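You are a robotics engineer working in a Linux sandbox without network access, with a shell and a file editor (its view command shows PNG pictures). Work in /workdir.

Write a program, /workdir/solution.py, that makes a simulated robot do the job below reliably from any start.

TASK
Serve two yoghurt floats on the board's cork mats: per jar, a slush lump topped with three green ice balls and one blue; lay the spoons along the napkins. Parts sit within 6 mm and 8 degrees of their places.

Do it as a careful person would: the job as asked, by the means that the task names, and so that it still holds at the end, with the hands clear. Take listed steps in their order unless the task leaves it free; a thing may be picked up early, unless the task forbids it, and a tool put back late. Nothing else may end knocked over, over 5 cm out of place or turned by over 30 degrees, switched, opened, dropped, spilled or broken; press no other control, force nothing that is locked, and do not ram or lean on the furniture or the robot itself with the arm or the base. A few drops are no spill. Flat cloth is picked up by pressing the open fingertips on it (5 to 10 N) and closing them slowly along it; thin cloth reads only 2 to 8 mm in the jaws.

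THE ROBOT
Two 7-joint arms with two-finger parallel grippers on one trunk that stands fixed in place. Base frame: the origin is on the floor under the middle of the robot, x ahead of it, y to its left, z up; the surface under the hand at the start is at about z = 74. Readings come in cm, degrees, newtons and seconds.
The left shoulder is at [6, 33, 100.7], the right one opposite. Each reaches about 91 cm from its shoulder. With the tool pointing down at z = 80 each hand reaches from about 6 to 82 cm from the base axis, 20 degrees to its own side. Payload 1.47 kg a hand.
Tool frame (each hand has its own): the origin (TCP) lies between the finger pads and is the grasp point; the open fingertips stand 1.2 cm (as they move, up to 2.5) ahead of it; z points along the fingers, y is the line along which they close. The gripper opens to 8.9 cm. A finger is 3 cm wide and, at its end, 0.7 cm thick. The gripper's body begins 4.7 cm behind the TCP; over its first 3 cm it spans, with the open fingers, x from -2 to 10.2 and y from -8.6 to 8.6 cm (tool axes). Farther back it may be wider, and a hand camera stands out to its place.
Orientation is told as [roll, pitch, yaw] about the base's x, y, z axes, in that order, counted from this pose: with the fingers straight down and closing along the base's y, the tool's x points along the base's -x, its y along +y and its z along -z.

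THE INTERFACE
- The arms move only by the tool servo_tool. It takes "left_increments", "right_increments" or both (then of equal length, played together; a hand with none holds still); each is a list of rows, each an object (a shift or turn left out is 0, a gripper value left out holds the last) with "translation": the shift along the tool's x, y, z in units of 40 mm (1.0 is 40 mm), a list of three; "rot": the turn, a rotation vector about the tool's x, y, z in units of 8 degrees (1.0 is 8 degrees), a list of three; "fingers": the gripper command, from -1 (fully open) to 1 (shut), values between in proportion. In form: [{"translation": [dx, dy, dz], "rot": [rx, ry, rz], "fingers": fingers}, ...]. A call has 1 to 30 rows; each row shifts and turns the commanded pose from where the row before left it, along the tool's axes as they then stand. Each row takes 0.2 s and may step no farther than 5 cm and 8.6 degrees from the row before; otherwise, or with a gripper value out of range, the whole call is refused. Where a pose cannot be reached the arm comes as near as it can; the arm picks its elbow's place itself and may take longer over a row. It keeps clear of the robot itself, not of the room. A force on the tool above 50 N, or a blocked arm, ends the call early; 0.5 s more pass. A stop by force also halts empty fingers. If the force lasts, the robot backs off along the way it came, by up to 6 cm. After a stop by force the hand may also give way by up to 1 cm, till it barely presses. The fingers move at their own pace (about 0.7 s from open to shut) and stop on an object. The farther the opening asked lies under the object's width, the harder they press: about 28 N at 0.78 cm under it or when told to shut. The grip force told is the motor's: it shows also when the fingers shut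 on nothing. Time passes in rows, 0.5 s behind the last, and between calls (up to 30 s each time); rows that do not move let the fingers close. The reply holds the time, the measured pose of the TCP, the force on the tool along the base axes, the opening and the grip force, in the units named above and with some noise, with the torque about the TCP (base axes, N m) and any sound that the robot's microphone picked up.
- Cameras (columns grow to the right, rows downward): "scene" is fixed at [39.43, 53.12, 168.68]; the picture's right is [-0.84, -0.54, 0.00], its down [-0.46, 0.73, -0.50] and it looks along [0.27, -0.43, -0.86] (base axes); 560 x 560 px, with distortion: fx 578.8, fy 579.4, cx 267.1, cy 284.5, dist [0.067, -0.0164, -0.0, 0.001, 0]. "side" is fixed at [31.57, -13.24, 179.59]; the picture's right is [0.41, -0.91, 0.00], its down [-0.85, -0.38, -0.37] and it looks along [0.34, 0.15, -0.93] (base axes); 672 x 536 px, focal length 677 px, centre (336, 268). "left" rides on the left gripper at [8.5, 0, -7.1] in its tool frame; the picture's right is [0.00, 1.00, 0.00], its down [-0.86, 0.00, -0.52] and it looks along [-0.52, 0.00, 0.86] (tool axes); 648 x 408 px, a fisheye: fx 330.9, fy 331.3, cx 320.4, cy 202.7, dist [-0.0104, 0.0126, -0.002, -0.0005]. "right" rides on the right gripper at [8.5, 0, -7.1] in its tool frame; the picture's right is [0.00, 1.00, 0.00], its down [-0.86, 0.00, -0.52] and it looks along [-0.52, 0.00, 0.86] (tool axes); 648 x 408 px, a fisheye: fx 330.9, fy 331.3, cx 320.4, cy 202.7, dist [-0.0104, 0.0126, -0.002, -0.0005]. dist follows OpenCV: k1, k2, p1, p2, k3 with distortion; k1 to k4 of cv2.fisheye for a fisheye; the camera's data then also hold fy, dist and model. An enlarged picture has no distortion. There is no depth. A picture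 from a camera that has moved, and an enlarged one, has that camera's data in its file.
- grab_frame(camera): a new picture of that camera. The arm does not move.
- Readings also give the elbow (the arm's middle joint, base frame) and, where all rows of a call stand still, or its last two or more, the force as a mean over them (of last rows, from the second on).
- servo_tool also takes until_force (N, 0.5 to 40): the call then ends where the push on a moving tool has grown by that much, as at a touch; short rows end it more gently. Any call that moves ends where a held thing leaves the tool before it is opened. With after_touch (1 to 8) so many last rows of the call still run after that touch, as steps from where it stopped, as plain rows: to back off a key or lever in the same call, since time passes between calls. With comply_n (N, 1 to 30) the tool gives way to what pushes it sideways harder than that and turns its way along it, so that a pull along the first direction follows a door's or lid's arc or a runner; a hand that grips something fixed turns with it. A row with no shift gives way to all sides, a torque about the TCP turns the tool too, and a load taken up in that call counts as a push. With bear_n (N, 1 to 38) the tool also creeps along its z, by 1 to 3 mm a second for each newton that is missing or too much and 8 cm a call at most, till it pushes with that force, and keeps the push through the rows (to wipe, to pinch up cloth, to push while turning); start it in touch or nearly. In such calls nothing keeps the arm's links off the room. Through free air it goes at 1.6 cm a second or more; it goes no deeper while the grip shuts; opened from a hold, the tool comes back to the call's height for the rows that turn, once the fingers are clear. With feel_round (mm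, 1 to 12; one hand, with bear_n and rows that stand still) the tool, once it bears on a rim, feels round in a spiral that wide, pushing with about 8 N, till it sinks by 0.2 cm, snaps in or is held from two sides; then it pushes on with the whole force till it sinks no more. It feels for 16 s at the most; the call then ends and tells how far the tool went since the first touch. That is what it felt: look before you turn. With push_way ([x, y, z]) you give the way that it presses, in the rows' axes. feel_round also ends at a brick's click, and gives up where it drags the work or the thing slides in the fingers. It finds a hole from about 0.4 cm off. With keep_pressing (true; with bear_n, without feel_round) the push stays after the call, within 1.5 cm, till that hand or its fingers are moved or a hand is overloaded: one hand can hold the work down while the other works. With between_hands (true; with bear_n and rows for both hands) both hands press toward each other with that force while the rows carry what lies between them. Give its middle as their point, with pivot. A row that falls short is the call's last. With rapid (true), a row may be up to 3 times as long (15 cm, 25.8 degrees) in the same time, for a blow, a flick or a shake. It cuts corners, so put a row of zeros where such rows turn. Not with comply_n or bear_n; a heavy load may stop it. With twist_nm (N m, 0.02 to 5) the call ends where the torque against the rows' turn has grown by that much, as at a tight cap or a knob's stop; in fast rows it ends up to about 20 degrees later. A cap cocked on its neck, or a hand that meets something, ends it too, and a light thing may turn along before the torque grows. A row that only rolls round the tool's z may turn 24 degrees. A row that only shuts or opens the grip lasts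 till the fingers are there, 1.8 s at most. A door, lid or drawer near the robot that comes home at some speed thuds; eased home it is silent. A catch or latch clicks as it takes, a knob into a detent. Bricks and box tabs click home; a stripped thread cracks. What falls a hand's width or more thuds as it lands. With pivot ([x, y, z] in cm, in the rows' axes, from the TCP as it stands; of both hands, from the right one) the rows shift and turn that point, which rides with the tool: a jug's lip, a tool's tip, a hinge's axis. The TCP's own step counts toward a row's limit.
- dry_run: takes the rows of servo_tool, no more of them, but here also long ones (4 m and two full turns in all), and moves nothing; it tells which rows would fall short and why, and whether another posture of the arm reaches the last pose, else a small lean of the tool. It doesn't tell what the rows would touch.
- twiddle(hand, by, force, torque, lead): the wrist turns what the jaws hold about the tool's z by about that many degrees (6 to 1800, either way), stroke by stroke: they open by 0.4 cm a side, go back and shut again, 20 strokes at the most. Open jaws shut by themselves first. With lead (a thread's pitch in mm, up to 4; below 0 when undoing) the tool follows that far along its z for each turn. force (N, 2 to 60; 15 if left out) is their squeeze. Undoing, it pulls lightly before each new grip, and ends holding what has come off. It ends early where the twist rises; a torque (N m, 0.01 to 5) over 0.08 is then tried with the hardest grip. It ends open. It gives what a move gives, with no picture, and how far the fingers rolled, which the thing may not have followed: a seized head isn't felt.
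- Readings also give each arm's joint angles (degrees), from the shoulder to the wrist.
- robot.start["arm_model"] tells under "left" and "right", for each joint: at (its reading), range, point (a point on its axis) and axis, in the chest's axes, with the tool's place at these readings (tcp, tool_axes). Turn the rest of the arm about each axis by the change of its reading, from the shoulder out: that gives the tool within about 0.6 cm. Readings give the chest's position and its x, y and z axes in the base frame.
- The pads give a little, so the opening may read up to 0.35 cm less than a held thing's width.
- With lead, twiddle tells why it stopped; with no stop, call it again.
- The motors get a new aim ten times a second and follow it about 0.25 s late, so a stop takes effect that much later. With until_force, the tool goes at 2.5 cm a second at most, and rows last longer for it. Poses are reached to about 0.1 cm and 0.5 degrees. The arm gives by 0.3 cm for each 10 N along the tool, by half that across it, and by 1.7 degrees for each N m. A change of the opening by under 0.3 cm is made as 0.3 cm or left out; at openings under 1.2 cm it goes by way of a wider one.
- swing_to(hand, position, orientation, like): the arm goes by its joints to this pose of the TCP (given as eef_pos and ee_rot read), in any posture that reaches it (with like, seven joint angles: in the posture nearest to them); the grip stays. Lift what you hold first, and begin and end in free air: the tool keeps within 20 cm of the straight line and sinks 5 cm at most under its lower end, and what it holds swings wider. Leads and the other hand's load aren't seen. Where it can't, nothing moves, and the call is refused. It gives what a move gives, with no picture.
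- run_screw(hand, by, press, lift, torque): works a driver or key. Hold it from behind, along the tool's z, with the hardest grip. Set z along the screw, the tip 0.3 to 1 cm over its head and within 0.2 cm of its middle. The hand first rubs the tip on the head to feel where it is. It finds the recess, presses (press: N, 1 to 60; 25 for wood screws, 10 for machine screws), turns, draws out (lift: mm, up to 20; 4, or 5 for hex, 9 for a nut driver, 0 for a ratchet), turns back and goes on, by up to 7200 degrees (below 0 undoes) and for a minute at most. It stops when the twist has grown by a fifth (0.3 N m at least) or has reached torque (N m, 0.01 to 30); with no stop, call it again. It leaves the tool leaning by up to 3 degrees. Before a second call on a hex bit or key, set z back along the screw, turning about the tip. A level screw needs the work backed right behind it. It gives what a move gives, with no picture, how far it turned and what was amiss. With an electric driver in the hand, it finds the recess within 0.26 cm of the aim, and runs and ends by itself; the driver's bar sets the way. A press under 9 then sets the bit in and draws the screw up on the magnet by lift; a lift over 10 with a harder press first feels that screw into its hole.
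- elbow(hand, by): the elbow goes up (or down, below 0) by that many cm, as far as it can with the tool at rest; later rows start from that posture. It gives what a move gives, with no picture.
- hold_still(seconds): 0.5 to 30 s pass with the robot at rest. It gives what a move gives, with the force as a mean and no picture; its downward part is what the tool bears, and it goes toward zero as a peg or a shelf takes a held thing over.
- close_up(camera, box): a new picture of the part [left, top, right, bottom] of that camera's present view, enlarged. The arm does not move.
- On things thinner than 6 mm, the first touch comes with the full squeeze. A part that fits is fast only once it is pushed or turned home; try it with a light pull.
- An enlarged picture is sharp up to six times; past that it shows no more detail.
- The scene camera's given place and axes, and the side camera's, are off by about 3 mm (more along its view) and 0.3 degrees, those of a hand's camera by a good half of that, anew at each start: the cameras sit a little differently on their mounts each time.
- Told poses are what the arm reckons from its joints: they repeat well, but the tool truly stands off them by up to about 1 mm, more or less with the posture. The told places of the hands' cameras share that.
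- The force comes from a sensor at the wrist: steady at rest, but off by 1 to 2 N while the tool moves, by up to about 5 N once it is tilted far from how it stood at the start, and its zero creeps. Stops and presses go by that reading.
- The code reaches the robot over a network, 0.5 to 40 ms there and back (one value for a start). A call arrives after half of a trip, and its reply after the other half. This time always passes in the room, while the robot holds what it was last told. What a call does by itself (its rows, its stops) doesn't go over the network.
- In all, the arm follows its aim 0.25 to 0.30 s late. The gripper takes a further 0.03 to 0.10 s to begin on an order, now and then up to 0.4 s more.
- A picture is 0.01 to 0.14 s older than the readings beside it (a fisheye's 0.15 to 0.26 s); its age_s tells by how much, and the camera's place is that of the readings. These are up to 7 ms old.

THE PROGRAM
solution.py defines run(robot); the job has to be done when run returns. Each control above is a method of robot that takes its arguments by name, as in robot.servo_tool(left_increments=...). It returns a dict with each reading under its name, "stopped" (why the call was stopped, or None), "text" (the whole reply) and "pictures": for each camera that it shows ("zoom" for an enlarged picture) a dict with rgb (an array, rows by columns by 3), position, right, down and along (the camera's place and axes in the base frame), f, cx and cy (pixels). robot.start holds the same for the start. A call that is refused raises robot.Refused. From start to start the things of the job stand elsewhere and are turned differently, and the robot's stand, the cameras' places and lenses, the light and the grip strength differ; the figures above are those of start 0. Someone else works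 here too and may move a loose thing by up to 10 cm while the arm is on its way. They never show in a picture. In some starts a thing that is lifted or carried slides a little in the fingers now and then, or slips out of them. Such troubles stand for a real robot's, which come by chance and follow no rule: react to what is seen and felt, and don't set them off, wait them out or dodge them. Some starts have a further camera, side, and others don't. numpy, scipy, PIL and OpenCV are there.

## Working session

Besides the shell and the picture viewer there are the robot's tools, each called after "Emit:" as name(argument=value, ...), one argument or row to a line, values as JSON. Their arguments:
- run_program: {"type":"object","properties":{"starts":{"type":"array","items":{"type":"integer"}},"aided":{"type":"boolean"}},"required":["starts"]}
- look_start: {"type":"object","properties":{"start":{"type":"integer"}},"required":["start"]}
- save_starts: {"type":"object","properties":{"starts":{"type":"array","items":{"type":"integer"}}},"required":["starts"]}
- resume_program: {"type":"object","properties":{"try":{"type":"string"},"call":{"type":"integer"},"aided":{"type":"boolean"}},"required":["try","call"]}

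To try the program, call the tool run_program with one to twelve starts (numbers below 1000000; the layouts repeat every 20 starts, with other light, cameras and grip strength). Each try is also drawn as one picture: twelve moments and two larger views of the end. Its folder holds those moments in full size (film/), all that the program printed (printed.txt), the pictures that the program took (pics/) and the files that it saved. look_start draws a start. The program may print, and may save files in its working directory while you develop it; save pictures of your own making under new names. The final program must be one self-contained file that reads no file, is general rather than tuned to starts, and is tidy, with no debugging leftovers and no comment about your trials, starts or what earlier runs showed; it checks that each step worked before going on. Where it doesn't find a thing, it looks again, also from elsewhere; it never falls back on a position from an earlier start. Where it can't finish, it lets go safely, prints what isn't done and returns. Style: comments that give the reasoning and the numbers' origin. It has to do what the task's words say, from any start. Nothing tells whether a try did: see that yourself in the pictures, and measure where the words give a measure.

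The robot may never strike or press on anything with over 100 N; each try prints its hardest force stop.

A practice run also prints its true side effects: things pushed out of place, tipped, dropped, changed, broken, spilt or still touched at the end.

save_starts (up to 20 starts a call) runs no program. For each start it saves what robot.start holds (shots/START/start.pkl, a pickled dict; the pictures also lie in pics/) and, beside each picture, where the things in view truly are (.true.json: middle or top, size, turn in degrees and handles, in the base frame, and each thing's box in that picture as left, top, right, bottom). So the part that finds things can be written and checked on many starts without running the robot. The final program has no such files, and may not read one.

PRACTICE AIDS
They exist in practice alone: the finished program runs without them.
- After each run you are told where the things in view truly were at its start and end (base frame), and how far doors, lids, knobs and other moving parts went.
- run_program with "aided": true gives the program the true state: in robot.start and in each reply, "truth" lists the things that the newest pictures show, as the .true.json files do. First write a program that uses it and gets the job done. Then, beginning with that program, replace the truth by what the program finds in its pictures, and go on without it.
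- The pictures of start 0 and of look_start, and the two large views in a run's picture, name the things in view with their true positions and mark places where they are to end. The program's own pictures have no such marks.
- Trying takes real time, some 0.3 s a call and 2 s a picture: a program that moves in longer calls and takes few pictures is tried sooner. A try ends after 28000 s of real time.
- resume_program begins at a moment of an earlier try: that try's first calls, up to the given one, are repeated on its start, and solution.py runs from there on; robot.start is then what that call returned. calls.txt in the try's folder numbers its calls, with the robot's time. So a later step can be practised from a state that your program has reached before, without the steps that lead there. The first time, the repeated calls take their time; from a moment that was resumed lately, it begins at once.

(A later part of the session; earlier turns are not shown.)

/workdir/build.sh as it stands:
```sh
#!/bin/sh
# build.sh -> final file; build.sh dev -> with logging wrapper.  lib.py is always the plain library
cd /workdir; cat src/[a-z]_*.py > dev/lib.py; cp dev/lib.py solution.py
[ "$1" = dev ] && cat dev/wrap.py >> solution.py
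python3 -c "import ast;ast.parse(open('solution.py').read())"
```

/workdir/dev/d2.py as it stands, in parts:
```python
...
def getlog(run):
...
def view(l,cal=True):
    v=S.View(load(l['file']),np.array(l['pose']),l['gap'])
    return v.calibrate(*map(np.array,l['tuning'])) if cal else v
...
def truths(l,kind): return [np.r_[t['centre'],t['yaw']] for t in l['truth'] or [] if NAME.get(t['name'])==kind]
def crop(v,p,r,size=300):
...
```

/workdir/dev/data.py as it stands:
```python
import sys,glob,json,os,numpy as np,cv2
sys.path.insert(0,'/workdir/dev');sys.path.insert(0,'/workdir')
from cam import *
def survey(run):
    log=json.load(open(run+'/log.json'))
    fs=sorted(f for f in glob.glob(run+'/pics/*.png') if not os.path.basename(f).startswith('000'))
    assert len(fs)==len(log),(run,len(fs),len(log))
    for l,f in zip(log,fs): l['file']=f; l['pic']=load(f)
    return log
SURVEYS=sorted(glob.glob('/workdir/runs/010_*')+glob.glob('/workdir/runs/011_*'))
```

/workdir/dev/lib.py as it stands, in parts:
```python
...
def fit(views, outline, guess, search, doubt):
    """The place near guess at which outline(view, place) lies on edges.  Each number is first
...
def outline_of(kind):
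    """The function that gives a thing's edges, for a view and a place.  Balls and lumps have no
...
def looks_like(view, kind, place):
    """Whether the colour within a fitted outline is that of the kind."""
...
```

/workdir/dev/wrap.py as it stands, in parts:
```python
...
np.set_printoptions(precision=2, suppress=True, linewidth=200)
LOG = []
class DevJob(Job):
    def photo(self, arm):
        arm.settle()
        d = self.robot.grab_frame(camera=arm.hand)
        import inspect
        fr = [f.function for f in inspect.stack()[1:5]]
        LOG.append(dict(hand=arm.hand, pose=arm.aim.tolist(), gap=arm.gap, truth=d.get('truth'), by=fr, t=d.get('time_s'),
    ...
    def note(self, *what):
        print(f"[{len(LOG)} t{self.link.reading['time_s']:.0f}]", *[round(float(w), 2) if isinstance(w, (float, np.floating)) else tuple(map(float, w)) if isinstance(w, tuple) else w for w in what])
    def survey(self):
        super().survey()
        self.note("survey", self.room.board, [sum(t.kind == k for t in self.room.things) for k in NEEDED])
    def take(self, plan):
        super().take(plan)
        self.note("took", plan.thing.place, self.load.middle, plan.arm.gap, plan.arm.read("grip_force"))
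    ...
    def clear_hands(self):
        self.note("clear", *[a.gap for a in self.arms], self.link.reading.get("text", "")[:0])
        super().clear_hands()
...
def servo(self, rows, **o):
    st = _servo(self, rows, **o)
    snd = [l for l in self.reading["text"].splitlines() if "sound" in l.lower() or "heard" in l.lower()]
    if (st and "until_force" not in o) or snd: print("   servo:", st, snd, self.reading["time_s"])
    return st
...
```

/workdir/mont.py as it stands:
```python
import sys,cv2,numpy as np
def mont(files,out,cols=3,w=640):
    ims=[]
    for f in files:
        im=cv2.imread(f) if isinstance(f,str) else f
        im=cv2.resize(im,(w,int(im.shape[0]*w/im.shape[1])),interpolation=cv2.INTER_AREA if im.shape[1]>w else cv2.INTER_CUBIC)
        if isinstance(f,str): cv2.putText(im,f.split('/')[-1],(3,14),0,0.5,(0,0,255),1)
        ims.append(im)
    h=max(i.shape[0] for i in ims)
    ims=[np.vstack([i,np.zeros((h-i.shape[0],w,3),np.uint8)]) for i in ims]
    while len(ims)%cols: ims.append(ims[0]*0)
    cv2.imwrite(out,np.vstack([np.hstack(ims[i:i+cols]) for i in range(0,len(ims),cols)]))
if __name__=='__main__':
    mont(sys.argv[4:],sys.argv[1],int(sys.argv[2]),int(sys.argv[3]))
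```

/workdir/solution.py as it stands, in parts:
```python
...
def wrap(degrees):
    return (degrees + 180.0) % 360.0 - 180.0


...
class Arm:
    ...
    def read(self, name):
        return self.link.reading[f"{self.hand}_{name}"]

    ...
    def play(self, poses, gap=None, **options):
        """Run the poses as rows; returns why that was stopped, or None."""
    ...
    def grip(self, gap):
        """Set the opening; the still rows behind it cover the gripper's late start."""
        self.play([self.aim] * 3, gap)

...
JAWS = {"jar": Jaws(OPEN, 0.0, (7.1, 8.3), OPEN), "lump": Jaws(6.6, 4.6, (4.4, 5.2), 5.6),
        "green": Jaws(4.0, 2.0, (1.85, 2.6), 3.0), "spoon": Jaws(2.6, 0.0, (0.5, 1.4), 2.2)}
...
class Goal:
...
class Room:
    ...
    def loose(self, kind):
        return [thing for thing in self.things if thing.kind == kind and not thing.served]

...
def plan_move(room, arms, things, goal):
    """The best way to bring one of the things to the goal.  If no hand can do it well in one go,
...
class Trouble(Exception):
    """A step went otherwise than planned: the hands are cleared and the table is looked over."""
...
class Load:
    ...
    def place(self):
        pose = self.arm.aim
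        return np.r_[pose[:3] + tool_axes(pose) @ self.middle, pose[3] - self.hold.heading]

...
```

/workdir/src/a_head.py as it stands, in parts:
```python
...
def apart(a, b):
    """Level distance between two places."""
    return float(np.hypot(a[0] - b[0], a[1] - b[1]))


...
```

Emit:
run_program(
  starts=[0,1,3],
  aided=true,
)

```text
start 0: the program ran to its end; ended at 713 s after 447 calls; force stops 0; side effects: none; picture: runs/014_start0/film.png
truly, at the start (base frame, cm): serving board middle [72.7, 3.4, 74.9], turned 95.0 degrees; glass jar middle [70.4, 43.0, 78.6], turned -114.0 degrees; slush lump middle [56.8, 40.8, 75.7], turned -79.0 degrees; float spoon middle [76.9, -18.6, 76.1], turned -97.0 degrees; green ice ball middle [54.2, 3.0, 75.2], turned 37.0 degrees; green ice ball middle [52.5, -37.7, 75.2], turned 174.0 degrees; green ice ball middle [57.3, -3.5, 75.2], turned 18.0 degrees; blue ice ball middle [52.1, -6.5, 75.2], turned -139.0 degrees; glass jar middle [55.7, 18.6, 78.6], turned -150.0 degrees; slush lump middle [58.3, 33.0, 75.7], turned -79.0 degrees; float spoon middle [76.2, -23.8, 76.1], turned -97.0 degrees; green ice ball middle [59.5, 7.4, 75.2], turned 148.0 degrees; green ice ball middle [59.8, -10.2, 75.2], turned 175.0 degrees; green ice ball middle [66.6, -39.6, 75.2], turned -160.0 degrees; blue ice ball middle [40.4, -5.1, 75.2], turned -157.0 degrees; ice ball mould middle [60.5, -24.0, 74.4], turned -90.0 degrees
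truly, at the end (base frame, cm): serving board middle [72.7, 3.4, 74.9], turned 95.0 degrees; glass jar middle [72.4, 8.5, 79.8], turned -144.0 degrees; slush lump middle [74.0, -7.4, 79.9], turned -85.0 degrees; float spoon middle [71.6, 16.4, 76.2], turned 95.0 degrees; green ice ball middle [71.1, 7.0, 82.4], turned 52.0 degrees; green ice ball middle [72.4, -6.0, 82.4], turned 20.0 degrees; green ice ball middle [72.0, -8.3, 82.4], turned 18.0 degrees; blue ice ball middle [75.8, -7.8, 82.4], turned -109.0 degrees; glass jar middle [73.8, -7.5, 79.8], turned -180.0 degrees; slush lump middle [72.4, 8.6, 79.9], turned -99.0 degrees; float spoon middle [73.1, 0.6, 76.2], turned 96.0 degrees; green ice ball middle [73.5, 6.8, 82.4], turned 161.0 degrees; green ice ball middle [70.5, 9.3, 82.4], turned -156.0 degrees; green ice ball middle [74.1, -9.5, 82.4], turned -130.0 degrees; blue ice ball middle [74.2, 9.1, 82.4], turned -105.0 degrees; slush dish middle [57.6, 36.9, 74.4], turned -79.0 degrees
.    1.64] 2.12 1.6
[56 t500] inhand [-0.24 -0.    1.64] [-0.3  -0.07  1.82] 0.91 0.57 -0.03
[56 t500] rim [0.03 0.03] 0.97 1.0
[56 t506] aim [-1.29  1.09  5.63] [-1.31  1.08  2.6 ]
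[56 t506] release [ 71.14   9.65  87.28 -15.4    8.2   -0.  ] 2.12 1.7 [-0.6  0.3  0.6]
[57 t511] rim [-0.02 -0.05] 0.95 1.0
[57 t511] stock [0.03 0.16] [-0.11 -0.17] [ 0.01 -0.06] [0.1 0.1]
[57 t511] plan blue ball in jar 2 left [40.36 -5.05 75.2  -0.01] None 315.0 0.0 -0.11
[59 t525] took [40.45 -5.12 75.2  -0.02] [-0.01  0.    1.71] 2.12 2.1
[60 t532] inhand [-0.01  0.    1.71] [-0.08 -0.35  1.64] 0.42 0.67 0.0
[60 t532] rim [-0.01  0.05] 0.95 1.0
[60 t537] aim [1.14 1.29 5.84] [1.08 1.31 2.6 ]
[60 t537] release [ 73.36   9.9   87.27 -14.8    7.8   -0.1 ] 2.12 2.5 [-0.9  0.3  0.4]
[61 t543] rim [ 0.02 -0.05] 0.95 1.0
[61 t543] stock [0.03 0.16] [-0.17 -0.26] [-0.15 -0.54] [-0.58 -0.27] [ 0.71 -0.72]
[61 t543] plan spoon 1 right [ 76.27 -23.83  76.1  262.85] (-2.8, 90.0, 0.0, 0.0) 90.0 0.0 -15.31
[63 t568] took [ 76.2  -23.77  76.1  262.57] [2.79 0.   2.12] 1.08 27.8
[63 t578] down True [ 0.01 -0.06  0.01  0.   -0.1  -0.1 ]
[63 t578] release [41.01 -2.85 76.63 90.   -0.1  -0.1 ] 1.08 27.4 [ 0.1 -0.4 -0.1]
[63 t581] plan spoon 1 left [41.01 -0.06 74.51  0.  ] (-0.2, 270.0, 48.0, 0.0) 270.0 48.0 -6.6
[65 t603] took [41.06  0.07 74.5  -0.25] [-0.9  -0.    2.93] 1.08 28.0
[66 t610] board [ 0.01 -0.06  0.   -0.04] 1.0 0.22
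[66 t618] down True [0.06 0.09 0.01 0.23 0.2  0.2 ]
[66 t618] release [71.39  0.46 78.84  5.6  48.2   0.2 ] 1.08 27.8 [-2.   1.9  3.5]
[67 t626] board [-0.02 -0.06  0.01 -0.03] 1.0 0.49 0.0
[67 t626] check spoon 1 [ 0.12  0.09 -0.01  0.3 ] 0.3
[67 t626] plan spoon 2 right [ 76.93 -18.62  76.1  262.78] (-2.8, 90.0, 8.0, 0.0) 90.0 8.0 -16.1
[69 t650] took [ 76.88 -18.61  76.1  262.58] [ 2.83 -0.    2.87] 1.08 27.8
[69 t659] down True [ 0.03  0.06  0.55  0.1   0.4  -0.  ]
[69 t659] release [41.03 -3.14 77.49 90.1   8.4  -0.  ] 1.08 27.6 [-0.3 -0.8  0.4]
[69 t662] plan spoon 2 left [41.02  0.07 75.07  0.1 ] (-0.2, 270.0, 40.0, 0.0) 270.0 40.0 -6.1
[71 t684] took [41.08  0.18 74.5  -0.14] [-0.67 -0.    2.93] 1.12 28.5
[72 t692] board [-0.01 -0.08  0.   -0.03] 0.84 0.26
[72 t700] down True [ 0.06 -0.04  0.03  0.13  0.2  -0.  ]
[72 t700] release [70.1  16.28 78.91  5.5  40.2  -0.  ] 1.08 27.8 [-1.8  1.6  2.9]
[73 t707] board [-0.01 -0.09  0.01 -0.07] 0.92 0.51 0.0
[73 t707] check spoon 2 [ 0.16 -0.03 -0.01  0.09] 0.09
[73 t707] clear 8.88 8.88 
Both floats are served.

start 1: the program ran to its end; ended at 856 s after 585 calls; force stops 0; side effects: fl blue1 broken; picture: runs/014_start1/film.png
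truly, at the start (base frame, cm): serving board middle [55.6, 6.2, 74.9], turned -85.0 degrees; glass jar middle [70.2, 34.4, 78.6], turned 3.0 degrees; slush lump middle [52.7, 38.7, 75.7], turned -94.0 degrees; float spoon middle [80.7, -15.7, 76.1], turned -92.0 degrees; green ice ball middle [64.8, -33.3, 75.2], turned -31.0 degrees; green ice ball middle [71.1, -4.5, 75.2], turned -13.0 degrees; green ice ball middle [67.4, -25.3, 75.2], turned 138.0 degrees; blue ice ball middle [42.5, -10.8, 75.2], turned 172.0 degrees; glass jar middle [72.3, 20.5, 78.6], turned 60.0 degrees; slush lump middle [52.1, 30.7, 75.7], turned -94.0 degrees; float spoon middle [80.5, -20.9, 76.1], turned -92.0 degrees; green ice ball middle [70.4, 4.5, 75.2], turned -37.0 degrees; green ice ball middle [69.7, -11.7, 75.2], turned 26.0 degrees; green ice ball middle [70.1, -16.8, 75.2], turned -82.0 degrees; blue ice ball middle [77.5, -35.0, 75.2], turned -4.0 degrees; ice ball mould middle [55.5, -24.0, 74.4], turned -90.0 degrees
truly, at the end (base frame, cm): serving board middle [55.6, 6.2, 74.9], turned -85.0 degrees; glass jar middle [54.6, 17.1, 79.8], turned -13.0 degrees; slush lump middle [54.6, 17.4, 79.9], turned -133.0 degrees; float spoon middle [55.4, 9.2, 77.2], turned -85.0 degrees; green ice ball middle [55.7, 15.3, 82.3], turned -149.0 degrees; green ice ball middle [57.5, 0.2, 82.3], turned -14.0 degrees; green ice ball middle [56.3, 18.1, 82.4], turned -170.0 degrees; blue ice ball middle [53.6, 15.8, 82.3], turned 172.0 degrees; glass jar middle [56.0, 1.1, 79.8], turned 46.0 degrees; slush lump middle [56.1, 1.3, 79.9], turned -129.0 degrees; float spoon middle [55.3, 9.2, 76.2], turned -85.0 degrees; green ice ball middle [54.7, 2.2, 82.4], turned -37.0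 degrees; green ice ball middle [53.6, 18.8, 82.4], turned 14.0 degrees; green ice ball middle [57.2, 2.6, 82.4], turned -52.0 degrees; blue ice ball middle [55.1, -0.1, 82.3], turned 26.0 degrees; slush dish middle [52.4, 34.7, 74.4], turned -94.0 degrees
.    1.6 ] [-0.32  0.04  1.74] 0.68 0.57 -0.04
[70 t570] took [ 77.43 -35.03  75.2   -0.02] [-0.21  0.    1.6 ] 2.08 0.5
[71 t573] inhand [-0.21  0.    1.6 ] [-0.25 -0.02  1.76] 0.71 0.57 -0.03
[72 t578] inhand [-0.21  0.    1.6 ] [-0.3   0.12  1.7 ] 0.62 0.57 -0.03
[73 t579] inhand [-0.21  0.    1.6 ] [-0.35  0.08  1.76] 0.74 0.57 -0.04
[73 t579] rim [-0.01 -0.04] 0.98 1.0
[74 t583] inhand [-0.35  0.    1.76] [-0.44  0.01  1.9 ] 0.74 0.57 -0.03
[74 t586] aim [-1.06 -1.33  5.56] [-1.09 -1.31  2.6 ]
[74 t586] release [55.27  0.01 87.12 30.1   0.2  -0.1 ] 2.08 0.3 [0.1 0.  0.2]
[75 t591] rim [0.01 0.03] 0.95 1.0
[75 t591] stock [0.12 0.04] [0.11 0.21] [-0.02 -0.01] [0.16 0.05] [ 0.1 -0. ]
[75 t591] plan spoon 1 right [ 80.52 -20.98  76.1  268.69] (-2.8, 90.0, 24.0, 0.0) 90.0 24.0 -1.43
[77 t607] took [ 80.52 -20.94  76.1  268.44] [2.45 0.   3.92] 1.09 26.5
[78 t614] board [-0.    0.03  0.    0.15] 1.0 0.19
[78 t622] down True [-0.1   0.05 -0.06  0.1   0.    0.1 ]
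[78 t622] release [51.52  8.84 78.77  5.4  24.    0.1 ] 1.09 26.7 [0.4 0.1 0.4]
Looking again: the spoon is not where it was put.
[79 t629] clear 8.88 8.88 
[87 t656] survey [ 55.61   6.15  75.74 275.31] [2, 2, 6, 2, 1]
[87 t656] plan spoon 1 right [ 80.68 -15.77  76.1  268.64] (-2.8, 90.0, 24.0, 0.0) 90.0 24.0 -1.44
[89 t678] took [ 80.61 -15.77  76.1  268.45] [2.49 0.   3.95] 1.09 26.9
[90 t685] board [-0.04  0.02  0.    0.21] 1.0 0.2
[90 t691] down True [-0.07  0.05  0.99 -0.11 -0.1  -0.1 ]
[90 t691] release [51.5   8.83 79.83  5.2  23.9  -0.1 ] 1.09 27.2 [0.2 0.2 1. ]
Looking again: the spoon is not where it was put.
[91 t698] clear 8.88 8.88 
[99 t726] survey [ 55.61   6.15  75.73 275.32] [2, 2, 6, 2, 1]
[99 t726] plan spoon 1 left [54.88  9.91 76.2  96.24] (-5.4, 270.0, -16.0, 0.0) 270.0 -16.0 -3.76
Looking again: the spoon is not where it was.
[100 t736] clear 8.88 8.88 
[108 t763] survey [ 55.6    6.16  75.73 275.35] [2, 2, 6, 2, 1]
[108 t763] plan spoon 1 left [54.87  9.93 76.2  96.27] (-5.4, 270.0, -16.0, 0.0) 270.0 -16.0 -3.75
Looking again: the spoon is not where it was.
[109 t772] clear 8.88 8.88 
[117 t801] survey [ 55.61   6.16  75.73 275.34] [2, 2, 6, 2, 1]
[117 t801] plan spoon 1 left [54.87  9.86 76.2  96.74] (-5.4, 270.0, -16.0, 0.0) 270.0 -16.0 -3.76
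Looking again: the spoon is not where it was.
[118 t810] clear 8.88 8.88 
[126 t840] survey [ 55.61   6.17  75.73 275.34] [2, 2, 6, 2, 2]
Looking again: no spoon can be reached.
[126 t840] clear 8.88 8.88 
Not done: spoon 1, spoon 2

start 3: the program ran to its end; ended at 887 s after 550 calls; force stops 0; side effects: none; picture: runs/014_start3/film.png
truly, at the start (base frame, cm): serving board middle [59.8, 4.4, 74.9], turned -92.0 degrees; glass jar middle [60.1, 30.2, 78.6], turned -101.0 degrees; slush lump middle [43.6, 30.7, 75.7], turned -95.0 degrees; float spoon middle [73.1, -20.2, 76.1], turned -104.0 degrees; green ice ball middle [41.2, -13.8, 75.2], turned -170.0 degrees; green ice ball middle [34.8, -18.7, 75.2], turned -136.0 degrees; green ice ball middle [83.4, -5.8, 75.2], turned 91.0 degrees; blue ice ball middle [40.3, -36.3, 75.2], turned 58.0 degrees; glass jar middle [76.8, 26.4, 78.6], turned -22.0 degrees; slush lump middle [42.9, 22.7, 75.7], turned -95.0 degrees; float spoon middle [71.8, -25.2, 76.1], turned -104.0 degrees; green ice ball middle [70.5, -4.4, 75.2], turned -51.0 degrees; green ice ball middle [42.2, 7.1, 75.2], turned 115.0 degrees; green ice ball middle [73.2, 14.6, 75.2], turned -105.0 degrees; blue ice ball middle [75.6, -7.7, 75.2], turned -71.0 degrees; slush dish middle [43.2, 26.7, 74.4], turned -95.0 degrees
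truly, at the end (base frame, cm): serving board middle [59.8, 4.4, 74.9], turned -92.0 degrees; glass jar middle [60.2, 15.4, 79.8], turned -116.0 degrees; slush lump middle [59.8, -0.4, 79.9], turned -131.0 degrees; float spoon middle [59.5, -8.4, 76.2], turned -92.0 degrees; green ice ball middle [58.4, 14.6, 82.4], turned -4.0 degrees; green ice ball middle [61.2, 16.9, 82.4], turned -68.0 degrees; green ice ball middle [61.6, -1.5, 82.4], turned 110.0 degrees; blue ice ball middle [61.2, 14.5, 82.4], turned 70.0 degrees; glass jar middle [59.9, -0.5, 79.8], turned -52.0 degrees; slush lump middle [60.1, 15.5, 79.9], turned -69.0 degrees; float spoon middle [60.0, 7.5, 76.2], turned -91.0 degrees; green ice ball middle [58.7, 0.9, 82.4], turned -19.0 degrees; green ice ball middle [58.9, 16.9, 82.4], turned 109.0 degrees; green ice ball middle [61.3, 0.8, 82.4], turned -119.0 degrees; blue ice ball middle [58.8, -2.1, 82.4], turned -49.0 degrees; slush dish middle [43.2, 26.7, 74.4], turned -95.0 degrees
 1.0
[70 t704] stock [0.16 0.13] [0.01 0.11] [-0.33  0.15]
[70 t720] stroke [-43.87   0.  ] [ 0.65 -0.3   0.  ] -0.12 [-0.1  0.4  0.5] [-0.1  0.4  0.5] [-0.2  0.4  0.7]
[71 t724] rim [ 0.02 -0.05] 0.85 1.0
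[71 t724] stock [0.13 0.17] [0.01 0.09] [-0.09 -0.01]
[71 t724] plan green ball in jar 2 right [83.37 -5.7  75.2   0.  ] None 15.0 32.0 -2.18
[73 t739] took [83.39 -5.76 75.2   0.02] [-0.83  0.    1.74] 2.08 2.6
[74 t746] inhand [-0.83  0.    1.74] [-0.8  -0.07  1.73] 0.82 0.55 0.01
[74 t746] rim [0.01 0.08] 0.95 1.0
[74 t750] aim [ 1.19 -1.23  5.58] [ 1.17 -1.23  2.6 ]
[74 t750] release [61.73 -1.3  87.11 30.    0.2  -0.3 ] 2.08 2.1 [-0.2  0.6  0.2]
[75 t756] rim [0.01 0.12] 0.95 1.0
[75 t756] stock [ 0.12 -0.02] [0. 0.] [-0.12 -0.1 ] [ 0.04 -0.13]
[75 t756] plan blue ball in jar 2 right [75.54 -7.6  75.2   0.01] None 15.0 16.0 -0.57
[77 t771] took [75.53 -7.64 75.2  -0.02] [-0.42  0.    1.84] 2.08 2.9
[78 t777] inhand [-0.42  0.    1.84] [-0.48 -0.16  1.87] 0.79 0.57 -0.01
[78 t777] rim [-0.02 -0.01] 0.9 1.0
[78 t782] aim [-1.22 -1.14  5.45] [-1.23 -1.17  2.6 ]
[78 t782] release [59.03 -1.28 87.12 30.3   0.3   0.2 ] 2.08 2.0 [-0.1  0.5  0.1]
[79 t788] rim [-0.02  0.02] 0.83 1.0
[79 t788] stock [ 0.16 -0.03] [0.18 0.11] [0.2  0.43] [0.58 0.11] [ 0.15 -0.52]
[79 t805] stroke [-58.75   0.  ] [-0.4  -0.87  0.  ] -0.1 [-0.2  0.5  1. ] [-0.1  0.5  0.6] [-0.2  0.6  0.7]
[80 t809] rim [-0.   -0.09] 0.83 1.0
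[80 t809] stock [0.16 0.06] [0.24 0.07] [ 0.03 -0.03] [0.55 0.06] [ 0.2  -0.57]
[80 t809] plan spoon 1 right [ 71.83 -25.27  76.1  255.79] (-2.8, 90.0, 24.0, 0.0) 90.0 24.0 -1.5
[82 t825] took [ 71.8  -25.22  76.1  255.74] [ 2.41 -0.    3.95] 1.08 28.2
[83 t832] board [ 0.06 -0.05  0.    0.12] 1.0 0.21
[83 t839] down True [-0.02 -0.04  0.04  0.16  0.2  -0.  ]
[83 t839] release [56.16  7.57 78.88 -1.4  24.2  -0.  ] 1.08 27.1 [0.3 1.2 1. ]
[84 t846] board [ 0.03 -0.03  0.    0.11] 1.0 0.51 0.0
[84 t846] check spoon 1 [-0.04  0.02 -0.01  0.54] 0.54
[84 t846] plan spoon 2 right [ 73.13 -20.18  76.1  255.79] (-2.8, 90.0, 24.0, 0.0) 90.0 24.0 -1.48
[86 t860] took [ 73.08 -20.18  76.1  255.73] [2.46 0.   3.98] 1.12 28.7
[87 t866] board [-0.01 -0.04  0.    0.28] 0.79 0.2
[87 t874] down True [-0.06  0.08  0.01 -0.14  0.1   0.1 ]
[87 t874] release [55.63 -8.3  78.86 -1.7  24.1   0.1 ] 1.08 27.8 [0.  0.9 0.9]
[88 t881] board [ 0.02 -0.    0.01  0.12] 0.93 0.48 0.0
[88 t881] check spoon 2 [-0.04  0.11 -0.01 -0.1 ] 0.1
[88 t881] clear 8.88 8.88 
Both floats are served.
```

```bash
cd /workdir; grep -E "plan (green|blue)|took|stock|stroke|touch|servo|Looking" runs/014_start1/printed.txt | cut -c1-170 | head -80
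```

```text
[10 t53] took [70.18 34.43 78.6   0.  ] [ 0.05 -0.    1.11] 7.79 26.7
[14 t89] took [72.31 20.45 78.6   0.  ] [0.02 0.   1.15] 7.75 26.9
[18 t123] took [52.63 38.71 75.75  0.01] [-0.03 -0.    2.18] 4.79 6.2
[20 t143] stock [0.05 0.37]
[20 t156] stroke [-18.03   0.  ] [-0.05 -0.37  0.  ] 0.02 [ 0.2 -0.3  0.7] [ 0.  -0.2  0.6] [-0.1  0.3  0.5]
[21 t161] stock [0.03 0.29]
[21 t173] stroke [-18.   0.] [-0.03 -0.29  0.  ] 0.01 [0.  0.1 0.4] [-0.1  0.1  0.5] [-0.1  0.3  0.1]
[22 t178] stock [0.03 0.29]
[22 t191] stroke [-18.   0.] [-0.03 -0.29  0.  ] 0.02 [-0.7  0.4  1.7] [-0.4  0.2  0.8] [0.2 0.7 1.4]
[23 t196] stock [-0.04  0.24]
[25 t210] took [52.09 30.69 75.75  0.02] [-0.05  0.    2.22] 4.79 6.2
[27 t230] stock [0.37 0.38]
[27 t243] stroke [-47.45   0.  ] [-0.37 -0.38  0.  ] 0.01 [0.  0.  0.7] [0.1 0.1 0.6] [0.4 0.6 1.8]
[28 t248] stock [0.05 0.08]
[28 t248] plan green ball in jar 1 right [ 64.71 -33.28  75.2    0.03] None 0.0 0.0 -0.11
   servo: stopped in row 3 (right hand): the held thing left the tool; the commanded pose is now the measured one [] 266.4
[30 t267] took [ 64.7  -33.29  75.2    0.01] [-0.03 -0.    1.73] 2.05 1.2
[33 t287] stock [-0.02  0.16] [-1.94 -0.93]
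[33 t287] plan green ball in jar 1 right [ 67.34 -25.32  75.2    0.  ] None 0.0 0.0 -0.11
[35 t303] took [ 67.37 -25.3   75.2    0.02] [-0.05 -0.    1.71] 2.08 1.8
[37 t321] stock [-0.03  0.2 ] [0.05 0.12] [-1.94 -0.92]
[37 t321] plan green ball in jar 1 right [ 69.65 -11.69  75.2    0.  ] None 60.0 0.0 -0.2
[39 t336] took [ 69.64 -11.74  75.2    0.  ] [ 0.01 -0.    1.69] 2.05 2.6
[41 t353] stock [-0.03  0.17] [0.03 0.12] [0.02 0.12] [-1.94 -0.91]
[41 t353] plan blue ball in jar 1 left [ 42.36 -10.78  75.2    0.  ] None 315.0 0.0 -0.0
   servo: stopped in row 3 (left hand): the held thing left the tool; the commanded pose is now the measured one [] 372.8
[44 t375] took [ 42.57 -10.94  75.2   -0.03] [ 0.02 -0.    1.72] 2.05 0.3
[49 t396] stock [-0.02  0.22] [ 0.72 -0.35] [0.3  0.65] [-1.76 -1.02] [-0.8   0.89]
[49 t413] stroke [12.  0.] [ 1.07 -1.19  0.  ] -0.28 [-0.1 -0.2  0.7] [ 0.  -0.1  0.5] [-0.1  0.   0.3]
[50 t418] stock [-0.01  0.24] [ 0.71 -0.33] [0.25 0.65] [-1.23 -1.16] [-0.53  0.53]
[50 t434] stroke [26.97  0.  ] [ 1.07 -1.06  0.  ] -0.26 [ 0.3 -0.2  1.1] [ 0.3 -0.2  0.9] [-0.2 -0.2  1.3]
[51 t439] stock [0.04 0.24] [ 0.66 -0.35] [0.25 0.63] [-0.25 -0.85] [ 0.01 -0.03]
[51 t439] plan green ball in jar 2 right [ 70.07 -16.73  75.2    0.  ] None 0.0 0.0 -0.01
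[53 t458] took [ 70.01 -16.76  75.2    0.01] [-0.01  0.    1.64] 2.08 2.3
[55 t476] stock [0.13 0.02] [0.09 0.18]
[55 t476] plan green ball in jar 2 left [70.45  4.49 75.2  -0.01] None 330.0 8.0 -0.24
[57 t496] took [70.51  4.54 75.2  -0.02] [-0.21  0.    1.71] 2.08 1.8
[59 t512] stock [0.08 0.08] [0.11 0.18] [-0.   -0.06]
[59 t512] plan green ball in jar 2 right [71.01 -4.51 75.2   0.03] None 30.0 8.0 -0.24
   servo: stopped in row 3 (right hand): the held thing left the tool; the commanded pose is now the measured one [] 530.7
[62 t533] took [70.99 -4.54 75.2   0.01] [-0.22  0.    1.65] 2.08 0.8
[67 t553] stock [0.12 0.04] [0.11 0.17] [-0.02 -0.05] [0.12 0.07]
[67 t553] plan blue ball in jar 2 right [ 77.38 -34.9   75.2   -0.05] None 0.0 8.0 -0.24
   servo: stopped in row 3 (right hand): the held thing left the tool; the commanded pose is now the measured one [] 567.6
[70 t570] took [ 77.43 -35.03  75.2   -0.02] [-0.21  0.    1.6 ] 2.08 0.5
[75 t591] stock [0.12 0.04] [0.11 0.21] [-0.02 -0.01] [0.16 0.05] [ 0.1 -0. ]
[77 t607] took [ 80.52 -20.94  76.1  268.44] [2.45 0.   3.92] 1.09 26.5
Looking again: the spoon is not where it was put.
[89 t678] took [ 80.61 -15.77  76.1  268.45] [2.49 0.   3.95] 1.09 26.9
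Looking again: the spoon is not where it was put.
Looking again: the spoon is not where it was.
Looking again: the spoon is not where it was.
Looking again: the spoon is not where it was.
Looking again: no spoon can be reached.
```

```bash
cd /workdir; for s in 0 3; do echo == $s; grep -E "aim|stock|stroke|touch|servo|Looking|check jar" runs/014_start$s/printed.txt | cut -c1-170 | sed 's/^\[[0-9]* t[0-9]*\]//' ; done
```

```text
== 0
 check jar 1 [  0.05   0.    -0.01 -95.37] 0.0
 check jar 2 [  0.11   0.01  -0.01 -95.37] 0.0
 aim [-0.   -0.02  5.08] [0.  0.  0.1]
 stock [0.79 0.37]
 stroke [-0.81 24.  ] [-0.72 -0.34  0.  ] 0.02 [-1.5  0.9  1.8] [-1.6  0.8  2.1] [-0.7  1.1  2. ]
 stock [0.18 0.11]
 aim [-0.02 -0.03  4.9 ] [0.  0.  0.1]
 stock [0.79 0.5 ]
 stroke [-80.23   8.  ] [-0.68 -0.43  0.  ] -0.03 [-0.9  0.4  0.6] [-0.7  0.5  0.3] [ 0.   0.2 -0.4]
 stock [0.28 0.23]
 stroke [-80.18   8.  ] [-0.28 -0.23  0.  ] 0.0 [-0.2  0.5  0.4] [-0.5  0.5  0.4] [-0.5  0.8  1.4]
 stock [0.01 0.08]
 aim [-1.05 -1.33  5.72] [-1.08 -1.31  2.6 ]
 stock [0.19 0.08] [ 0.02 -0.02]
 aim [ 1.19 -1.07  5.9 ] [ 1.31 -1.08  2.6 ]
 stock [0.19 0.09] [0.08 1.75] [2.29 0.72]
 stroke [5.66 8.  ] [-0.07 -1.6  -0.02] -0.04 [ 0.  -0.1  0.2] [-0.1  0.1  0.1] [ 0.  -0.4  0.2]
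 stock [0.18 0.08] [0.07 0.97] [2.31 0.72]
 stroke [50.66  8.  ] [-0.11 -1.59 -0.09] -0.07 [-0.2 -0.6  0.5] [-0.1 -0.8  0.5] [-0.4 -0.5  0.1]
 stock [0.25 0.1 ] [-0.05  0.25] [2.31 0.67]
 aim [ 1.27 -1.13  5.89] [ 1.31 -1.08  2.6 ]
 stock [0.21 0.09] [-0.05  0.25] [-0.02  0.04] [2.32 0.69]
 aim [1.03 1.32 5.78] [1.08 1.31 2.6 ]
 stock [0.22 0.08] [-0.8   0.37] [-1.04 -0.87] [-0.1   0.35] [ 0.84 -1.67]
 aim [-1.1  -1.25  5.66] [-1.08 -1.31  2.6 ]
 stock [0.04 0.13] [-0.08  0.04]
 aim [ 1.3  -1.14  5.75] [ 1.31 -1.08  2.6 ]
 stock [0.04 0.14] [-0.1 -0. ] [ 0.01 -0.07]
 aim [-1.29  1.09  5.63] [-1.31  1.08  2.6 ]
 stock [0.03 0.16] [-0.11 -0.17] [ 0.01 -0.06] [0.1 0.1]
 aim [1.14 1.29 5.84] [1.08 1.31 2.6 ]
 stock [0.03 0.16] [-0.17 -0.26] [-0.15 -0.54] [-0.58 -0.27] [ 0.71 -0.72]
== 3
Looking again: the jar is not where it was.
 check jar 1 [   0.08   -0.01   -0.01 -268.44] 0.0
 check jar 2 [   0.17    0.07   -0.01 -268.44] 0.0
 aim [-0.06  0.04  4.79] [0.  0.  0.1]
 stock [0.36 0.92]
 stroke [72.15  0.  ] [-0.29 -0.74  0.  ] -0.09 [ 0.4 -0.3  0.4] [ 0.4 -0.3  0.4] [ 0.6 -0.3  0.4]
 stock [-0.05 -0.4 ]
 stroke [72.01  0.  ] [0.05 0.4  0.  ] -0.08 [0.7 0.  0. ] [ 0.6 -0.1  0. ] [ 0.2 -0.3  0.3]
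 stock [-0.01  0.07]
 aim [ 0.02 -0.04  4.7 ] [0.  0.  0.1]
 stock [ 0.41 -0.86]
 stroke [-61.73   0.  ] [-0.35  0.72  0.  ] -0.08 [ 0.4 -0.5  0.5] [ 0.4 -0.3  0.3] [ 0.5 -0.7 -0.2]
 stock [ 0.27 -0.42]
 stroke [-61.79   0.  ] [-0.27  0.42  0.  ] -0.09 [ 0.6 -0.3  0.2] [ 0.7 -0.5  0.2] [ 0.5 -0.5  0. ]
 stock [ 0.25 -0.3 ]
 stroke [-61.76   0.  ] [-0.25  0.3   0.  ] -0.1 [ 0.2 -0.4 -0.1] [ 0.4 -0.5  0. ] [ 0.4 -0.2  0.6]
 stock [ 0.09 -0.03]
 aim [1.21 1.13 5.65] [1.23 1.17 2.6 ]
 stock [-0.21 -0.08] [-0.18 -0.01]
 aim [-1.2   1.31  5.63] [-1.17  1.23  2.6 ]
 stock [-0.1  -0.18] [ 0.72 -0.79] [-0.4  -2.47]
 stroke [-137.87    8.  ] [ 0.25  1.58 -0.09] -0.2 [ 0.6 -0.3  0.5] [ 0.8 -0.3  0.6] [ 0.5 -0.9  0. ]
 stock [-0.24 -0.  ] [ 0.7  -0.78] [-0.33 -1.76]
 stroke [-152.99    0.  ] [0.3  1.57 0.  ] -0.14 [ 0.8 -0.4  0.2] [ 0.9 -0.3  0.2] [ 0.8 -0.1  0.5]
 stock [-0.24  0.01] [ 0.7  -0.81] [-0.29 -1.04]
 stroke [-48.   0.] [0.43 1.54 0.  ] -0.11 [ 0.9 -0.1  0.5] [ 1.  -0.2  0.4] [ 0.9 -0.8  0.2]
 stock [-0.13 -0.16] [ 0.72 -0.81] [-0.05 -0.28]
 aim [ 1.21 -1.28  5.45] [ 1.17 -1.23  2.6 ]
 stock [-0.04 -0.18] [-0.44 -0.48] [-0.27  0.06] [-2.86  0.17]
 stroke [72.12  8.  ] [0.87 0.96 0.08] -0.12 [ 0.8 -0.4  0.3] [ 0.6 -0.3  0.8] [0.8 0.  0.4]
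 stock [-0.05 -0.07] [-0.02  0.06] [-0.37  0.04] [-2.97  0.12]
 stroke [-32.99   0.  ] [ 0.73 -0.07  0.  ] -0.15 [ 1.6 -1.1  0. ] [ 1.7 -1.1  0.3] [ 0.9 -0.1  0.9]
 stock [-0.2 -0.2] [-0.08  0.13] [-0.13  0.05] [-2.89  0.06]
 aim [-1.28 -1.18  5.73] [-1.23 -1.17  2.6 ]
 stock [-0.11 -0.15] [-0.22  0.29] [-0.2   0.23] [-3.08  0.41] [2.16 0.23]
 aim [1.25 1.09 5.52] [1.23 1.17 2.6 ]
 stock [ 0.09 -0.06] [-0.01 -0.06]
 aim [-1.19  1.2   5.38] [-1.17  1.23  2.6 ]
 stock [ 0.16 -0.05] [ 0.63 -0.48] [-0.58 -1.14]
 stroke [1.26 0.  ] [0.73 1.42 0.  ] -0.03 [-0.4  0.4  0.4] [-0.4  0.5  0.6] [-0.4  0.3  0.5]
 stock [0.16 0.11] [ 0.54 -0.42] [-0.32 -0.41]
 stroke [-43.86   0.  ] [0.64 0.82 0.  ] -0.16 [-0.4  0.4  0.8] [-0.3  0.4  0.4] [-0.6  0.2  1.1]
 stock [0.16 0.07] [ 0.58 -0.53] [-0.05 -0.16]
 stroke [1.17 0.  ] [-1.16  1.06  0.  ] -0.1 [-0.1  0.4  0.6] [-0.1  0.4  0.3] [-0.2  0.4  0.5]
 stock [0.16 0.13] [0.01 0.11] [-0.33  0.15]
 stroke [-43.87   0.  ] [ 0.65 -0.3   0.  ] -0.12 [-0.1  0.4  0.5] [-0.1  0.4  0.5] [-0.2  0.4  0.7]
 stock [0.13 0.17] [0.01 0.09] [-0.09 -0.01]
 aim [ 1.19 -1.23  5.58] [ 1.17 -1.23  2.6 ]
 stock [ 0.12 -0.02] [0. 0.] [-0.12 -0.1 ] [ 0.04 -0.13]
 aim [-1.22 -1.14  5.45] [-1.23 -1.17  2.6 ]
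 stock [ 0.16 -0.03] [0.18 0.11] [0.2  0.43] [0.58 0.11] [ 0.15 -0.52]
 stroke [-58.75   0.  ] [-0.4  -0.87  0.  ] -0.1 [-0.2  0.5  1. ] [-0.1  0.5  0.6] [-0.2  0.6  0.7]
 stock [0.16 0.06] [0.24 0.07] [ 0.03 -0.03] [0.55 0.06] [ 0.2  -0.57]
```

```bash
cd /workdir; python3 - <<'E'
p='dev/wrap.py';s=open(p).read()
s=s.replace('''        print(f"[{len(LOG)} t{self.link.reading['time_s']:.0f}]", *[round(float(w), 2) if isinstance(w, (float, np.floating)) else tuple(map(float, w)) if isinstance(w, tuple) else w for w in what])''',
'''        print(f"[{len(LOG)} t{self.link.reading['time_s']:.0f}]", *[round(float(w), 2) if isinstance(w, (float, np.floating)) else tuple(map(float, w)) if isinstance(w, tuple) else w for w in what], file=NOTES, flush=True)''')
s=s.replace("LOG = []\n","LOG = []\nNOTES = open('notes.txt', 'w')\n_init = Trouble.__init__\ndef _noted(self, *a):\n    _init(self, *a); print('TROUBLE', *a, file=NOTES)\nTrouble.__init__ = _noted\n")
s=s.replace('''snd, self.reading["time_s"])''','''snd, self.reading["time_s"], file=NOTES)''')
open(p,'w').write(s)
E
cat > dev/x2.py <<'E'

def run(robot):
  try:
    job=DevJob(robot);job.clear_hands();job.survey();room=job.room
    JAWS['green'].asked=3.6;JAWS['lump'].asked=6.2
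    for n,thing in enumerate(room.loose('green')[:5]+room.loose('lump')):
        plan=plan_move(room,job.arms,[thing],Goal(thing.place))
        try: job.take(plan)
        except Trouble as e: pass
        a=plan.arm;out=[]
        def ask(v,frm=0.35):
            a.grip(v+frm);st=a.play([a.aim]*3,v);fs=[]
            for _ in range(4): a.link.reading=robot.hold_still(seconds=0.5);fs.append((a.gap,a.read('grip_force')))
            g,f=np.mean(fs,0);out.append(f"{v}{'F' if frm>.5 else ''}:{g:.2f}/{f:.1f}{'!' if st else ''}")
        if thing.kind=='lump':
            for v in (4.95,4.85,4.75,4.65,4.85): ask(v)
            ask(4.7,1.9);ask(4.85)
        elif n<2:
            for v in (2.45,2.4,2.35,2.3,2.25,2.2,2.3,2.15,2.3,2.1,2.3,2.05,2.3,2.2): ask(v)
        else:
            ask(2.3);ask(2.25)
            for v in (2.25,2.2,2.15,2.1): ask(v,4-v);ask(2.25)
        print(a.hand,thing.kind,thing.place[:2].round(),*out)
        job.load=None;a.grip(JAWS[thing.kind].wide);job.clear_hands()
  except Exception: traceback.print_exc(file=__import__('sys').stdout)
  json.dump(LOG, open('log.json', 'w'))
E
./build.sh dev; cat dev/x2.py >> solution.py
```

```text
(no output)
```

Emit:
run_program(
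  starts=[21],
  aided=true,
)

```text
start 21: the program ran to its end; ended at 665 s after 564 calls; force stops 0; side effects: fl green5 broken; picture: runs/015_start21/film.png
truly, at the start (base frame, cm): serving board middle [55.6, 6.2, 74.9], turned -85.0 degrees; glass jar middle [70.2, 34.4, 78.6], turned 3.0 degrees; slush lump middle [52.7, 38.7, 75.7], turned -94.0 degrees; float spoon middle [80.7, -15.7, 76.1], turned -92.0 degrees; green ice ball middle [64.8, -33.3, 75.2], turned -31.0 degrees; green ice ball middle [71.1, -4.5, 75.2], turned -13.0 degrees; green ice ball middle [67.4, -25.3, 75.2], turned 138.0 degrees; blue ice ball middle [42.5, -10.8, 75.2], turned 172.0 degrees; glass jar middle [72.3, 20.5, 78.6], turned 60.0 degrees; slush lump middle [52.1, 30.7, 75.7], turned -94.0 degrees; float spoon middle [80.5, -20.9, 76.1], turned -92.0 degrees; green ice ball middle [70.4, 4.5, 75.2], turned -37.0 degrees; green ice ball middle [69.7, -11.7, 75.2], turned 26.0 degrees; green ice ball middle [70.1, -16.8, 75.2], turned -82.0 degrees; blue ice ball middle [77.5, -35.0, 75.2], turned -4.0 degrees; slush dish middle [52.4, 34.7, 74.4], turned -94.0 degrees
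truly, at the end (base frame, cm): serving board middle [55.6, 6.2, 74.9], turned -85.0 degrees; glass jar middle [70.2, 34.4, 78.6], turned 3.0 degrees; slush lump middle [52.7, 38.6, 75.7], turned -94.0 degrees; float spoon middle [80.7, -15.7, 76.1], turned -92.0 degrees; green ice ball middle [64.8, -33.3, 75.2], turned -31.0 degrees; green ice ball middle [71.1, -4.5, 75.1], turned -13.0 degrees; green ice ball middle [67.4, -25.4, 75.1], turned 138.0 degrees; blue ice ball middle [42.5, -10.8, 75.2], turned 172.0 degrees; glass jar middle [72.3, 20.5, 78.6], turned 60.0 degrees; slush lump middle [52.1, 30.7, 75.7], turned -94.0 degrees; float spoon middle [80.5, -20.9, 76.1], turned -92.0 degrees; green ice ball middle [70.4, 4.6, 75.1], turned -37.0 degrees; green ice ball middle [69.7, -11.7, 75.1], turned 26.0 degrees; green ice ball middle [70.2, -16.7, 75.2], turned -82.0 degrees; blue ice ball middle [77.5, -35.0, 75.2], turned -4.0 degrees; slush dish middle [52.4, 34.7, 74.4], turned -94.0 degrees
left green [70.  5.] 2.45:2.41/0.0 2.4:2.41/0.1 2.35:2.32/0.3 2.3:2.32/0.3 2.25:2.23/0.5 2.2:2.15/0.2! 2.3:2.23/0.1 2.15:2.15/0.5 2.3:2.29/0.1 2.1:2.29/0.1 2.3:2.29/0.1 2.05:2.03/1.0 2.3:2.32/0.1 2.2:2.20/0.1
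right green [71. -4.] 2.45:2.41/0.1 2.4:2.41/0.1 2.35:2.32/0.2 2.3:2.32/0.2 2.25:2.23/0.6 2.2:2.21/0.3! 2.3:2.32/0.1 2.15:2.15/0.6 2.3:2.32/0.1 2.1:2.09/0.7 2.3:2.29/0.0 2.05:2.03/1.4 2.3:2.32/0.1 2.2:2.23/0.4
right green [ 70. -12.] 2.3:2.32/0.3 2.25:2.23/0.9 2.25F:2.23/0.5 2.25:2.29/0.4 2.2F:2.20/0.7 2.25:2.32/0.4 2.15F:2.20/0.4! 2.25:2.22/0.4 2.1F:2.12/0.3! 2.25:2.20/0.1
right green [ 67. -25.] 2.3:2.32/0.3 2.25:2.23/0.7 2.25F:2.23/0.3 2.25:2.29/0.3 2.2F:2.20/0.8 2.25:2.32/0.4 2.15F:2.20/0.5! 2.25:2.23/0.3 2.1F:2.15/0.4! 2.25:2.23/0.1
right green [ 70. -17.] 2.3:2.29/0.7 2.25:2.29/0.2 2.25F:2.29/0.5 2.25:2.32/0.2 2.2F:2.23/0.6 2.25:2.23/0.6 2.15F:2.20/1.1 2.25:2.29/0.2 2.1F:2.15/0.9 2.25:2.23/0.4
left lump [53. 39.] 4.95:4.93/0.8 4.85:4.87/1.7 4.75:4.87/1.9! 4.65:4.76/5.4 4.85:4.93/1.7 4.7F:4.84/3.2 4.85:4.87/1.6
left lump [52. 31.] 4.95:4.96/0.1 4.85:4.87/0.9! 4.75:4.73/1.5! 4.65:4.73/2.5 4.85:4.87/0.0 4.7F:4.73/1.0 4.85:4.84/0.1
```

```bash
cd /workdir; grep -A9 "t248\] plan" runs/014_start1/printed.txt | cut -c1-150; cd dev; python3 - <<'E'
from d2 import *
log=getlog('014_start1');ims=[]
for i in (30,31,32):
    l=log[i];v=view(l);J=min(truths(l,'jar'),key=lambda t:S.apart(t,v.eye));print(i,l['by'][:3],[(t-J)[:3] for t in truths(l,'green') if S.apart(t,J)<8])
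    ims.append(l['file'])
l=log[78];v=view(l);t=min(truths(l,'spoon'),key=lambda t:S.apart(t,v.eye));print(t)
f=S.fit([v],S.outline_of('spoon'),t,(1,1,0,5),(1,1,.5,10));print(f,S.looks_like(v,'spoon',f.place))
im,draw=crop(v,t,9,400);draw(S.outline_of('spoon')(v,f.place));ims.append(im)
mont(ims[1:],'/workdir/m.png',3,500)
E
```

```text
[28 t248] plan green ball in jar 1 right [ 64.71 -33.28  75.2    0.03] None 0.0 0.0 -0.11
   servo: stopped in row 3 (right hand): the held thing left the tool; the commanded pose is now the measured one [] 266.4
[30 t267] took [ 64.7  -33.29  75.2    0.01] [-0.03 -0.    1.73] 2.05 1.2
[31 t275] inhand [-0.03 -0.    1.73] [-0.08 -0.01  1.96] 0.97 0.53 -0.04
[32 t276] inhand [-0.03 -0.    1.73] [-0.08 -0.01  1.97] 0.97 0.55 -0.04
[32 t276] rim [-0.06  0.05] 1.0 1.0
[32 t282] aim [1.05 1.34 5.51] [1.09 1.31 2.6 ]
[32 t282] release [55.52 18.4  87.27 44.8   8.1   0.2 ] 2.05 1.0 [ 0.1  0.  -0.1]
[33 t287] rim [0.05 0.03] 0.97 1.0
[33 t287] stock [-0.02  0.16] [-1.94 -0.93]
30 ['look', 'holding', 'go'] [array([-5.6,  0. ,  8.1])]
31 ['look', 'overlook', 'put_in_jar'] [array([-5.6,  0. ,  8.1])]
32 ['look', 'overlook', 'take_stock'] [array([-0.6, -1.9,  2.5])]
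[ 55.3   9.2  76.2 -85. ]
Fit(place=array([ 55.29,   9.23,  76.2 , -84.77]), agree=np.float64(0.8307692307692308), weakest=np.float64(0.26666666666666666), cover=np.float64(1.0)) True
```

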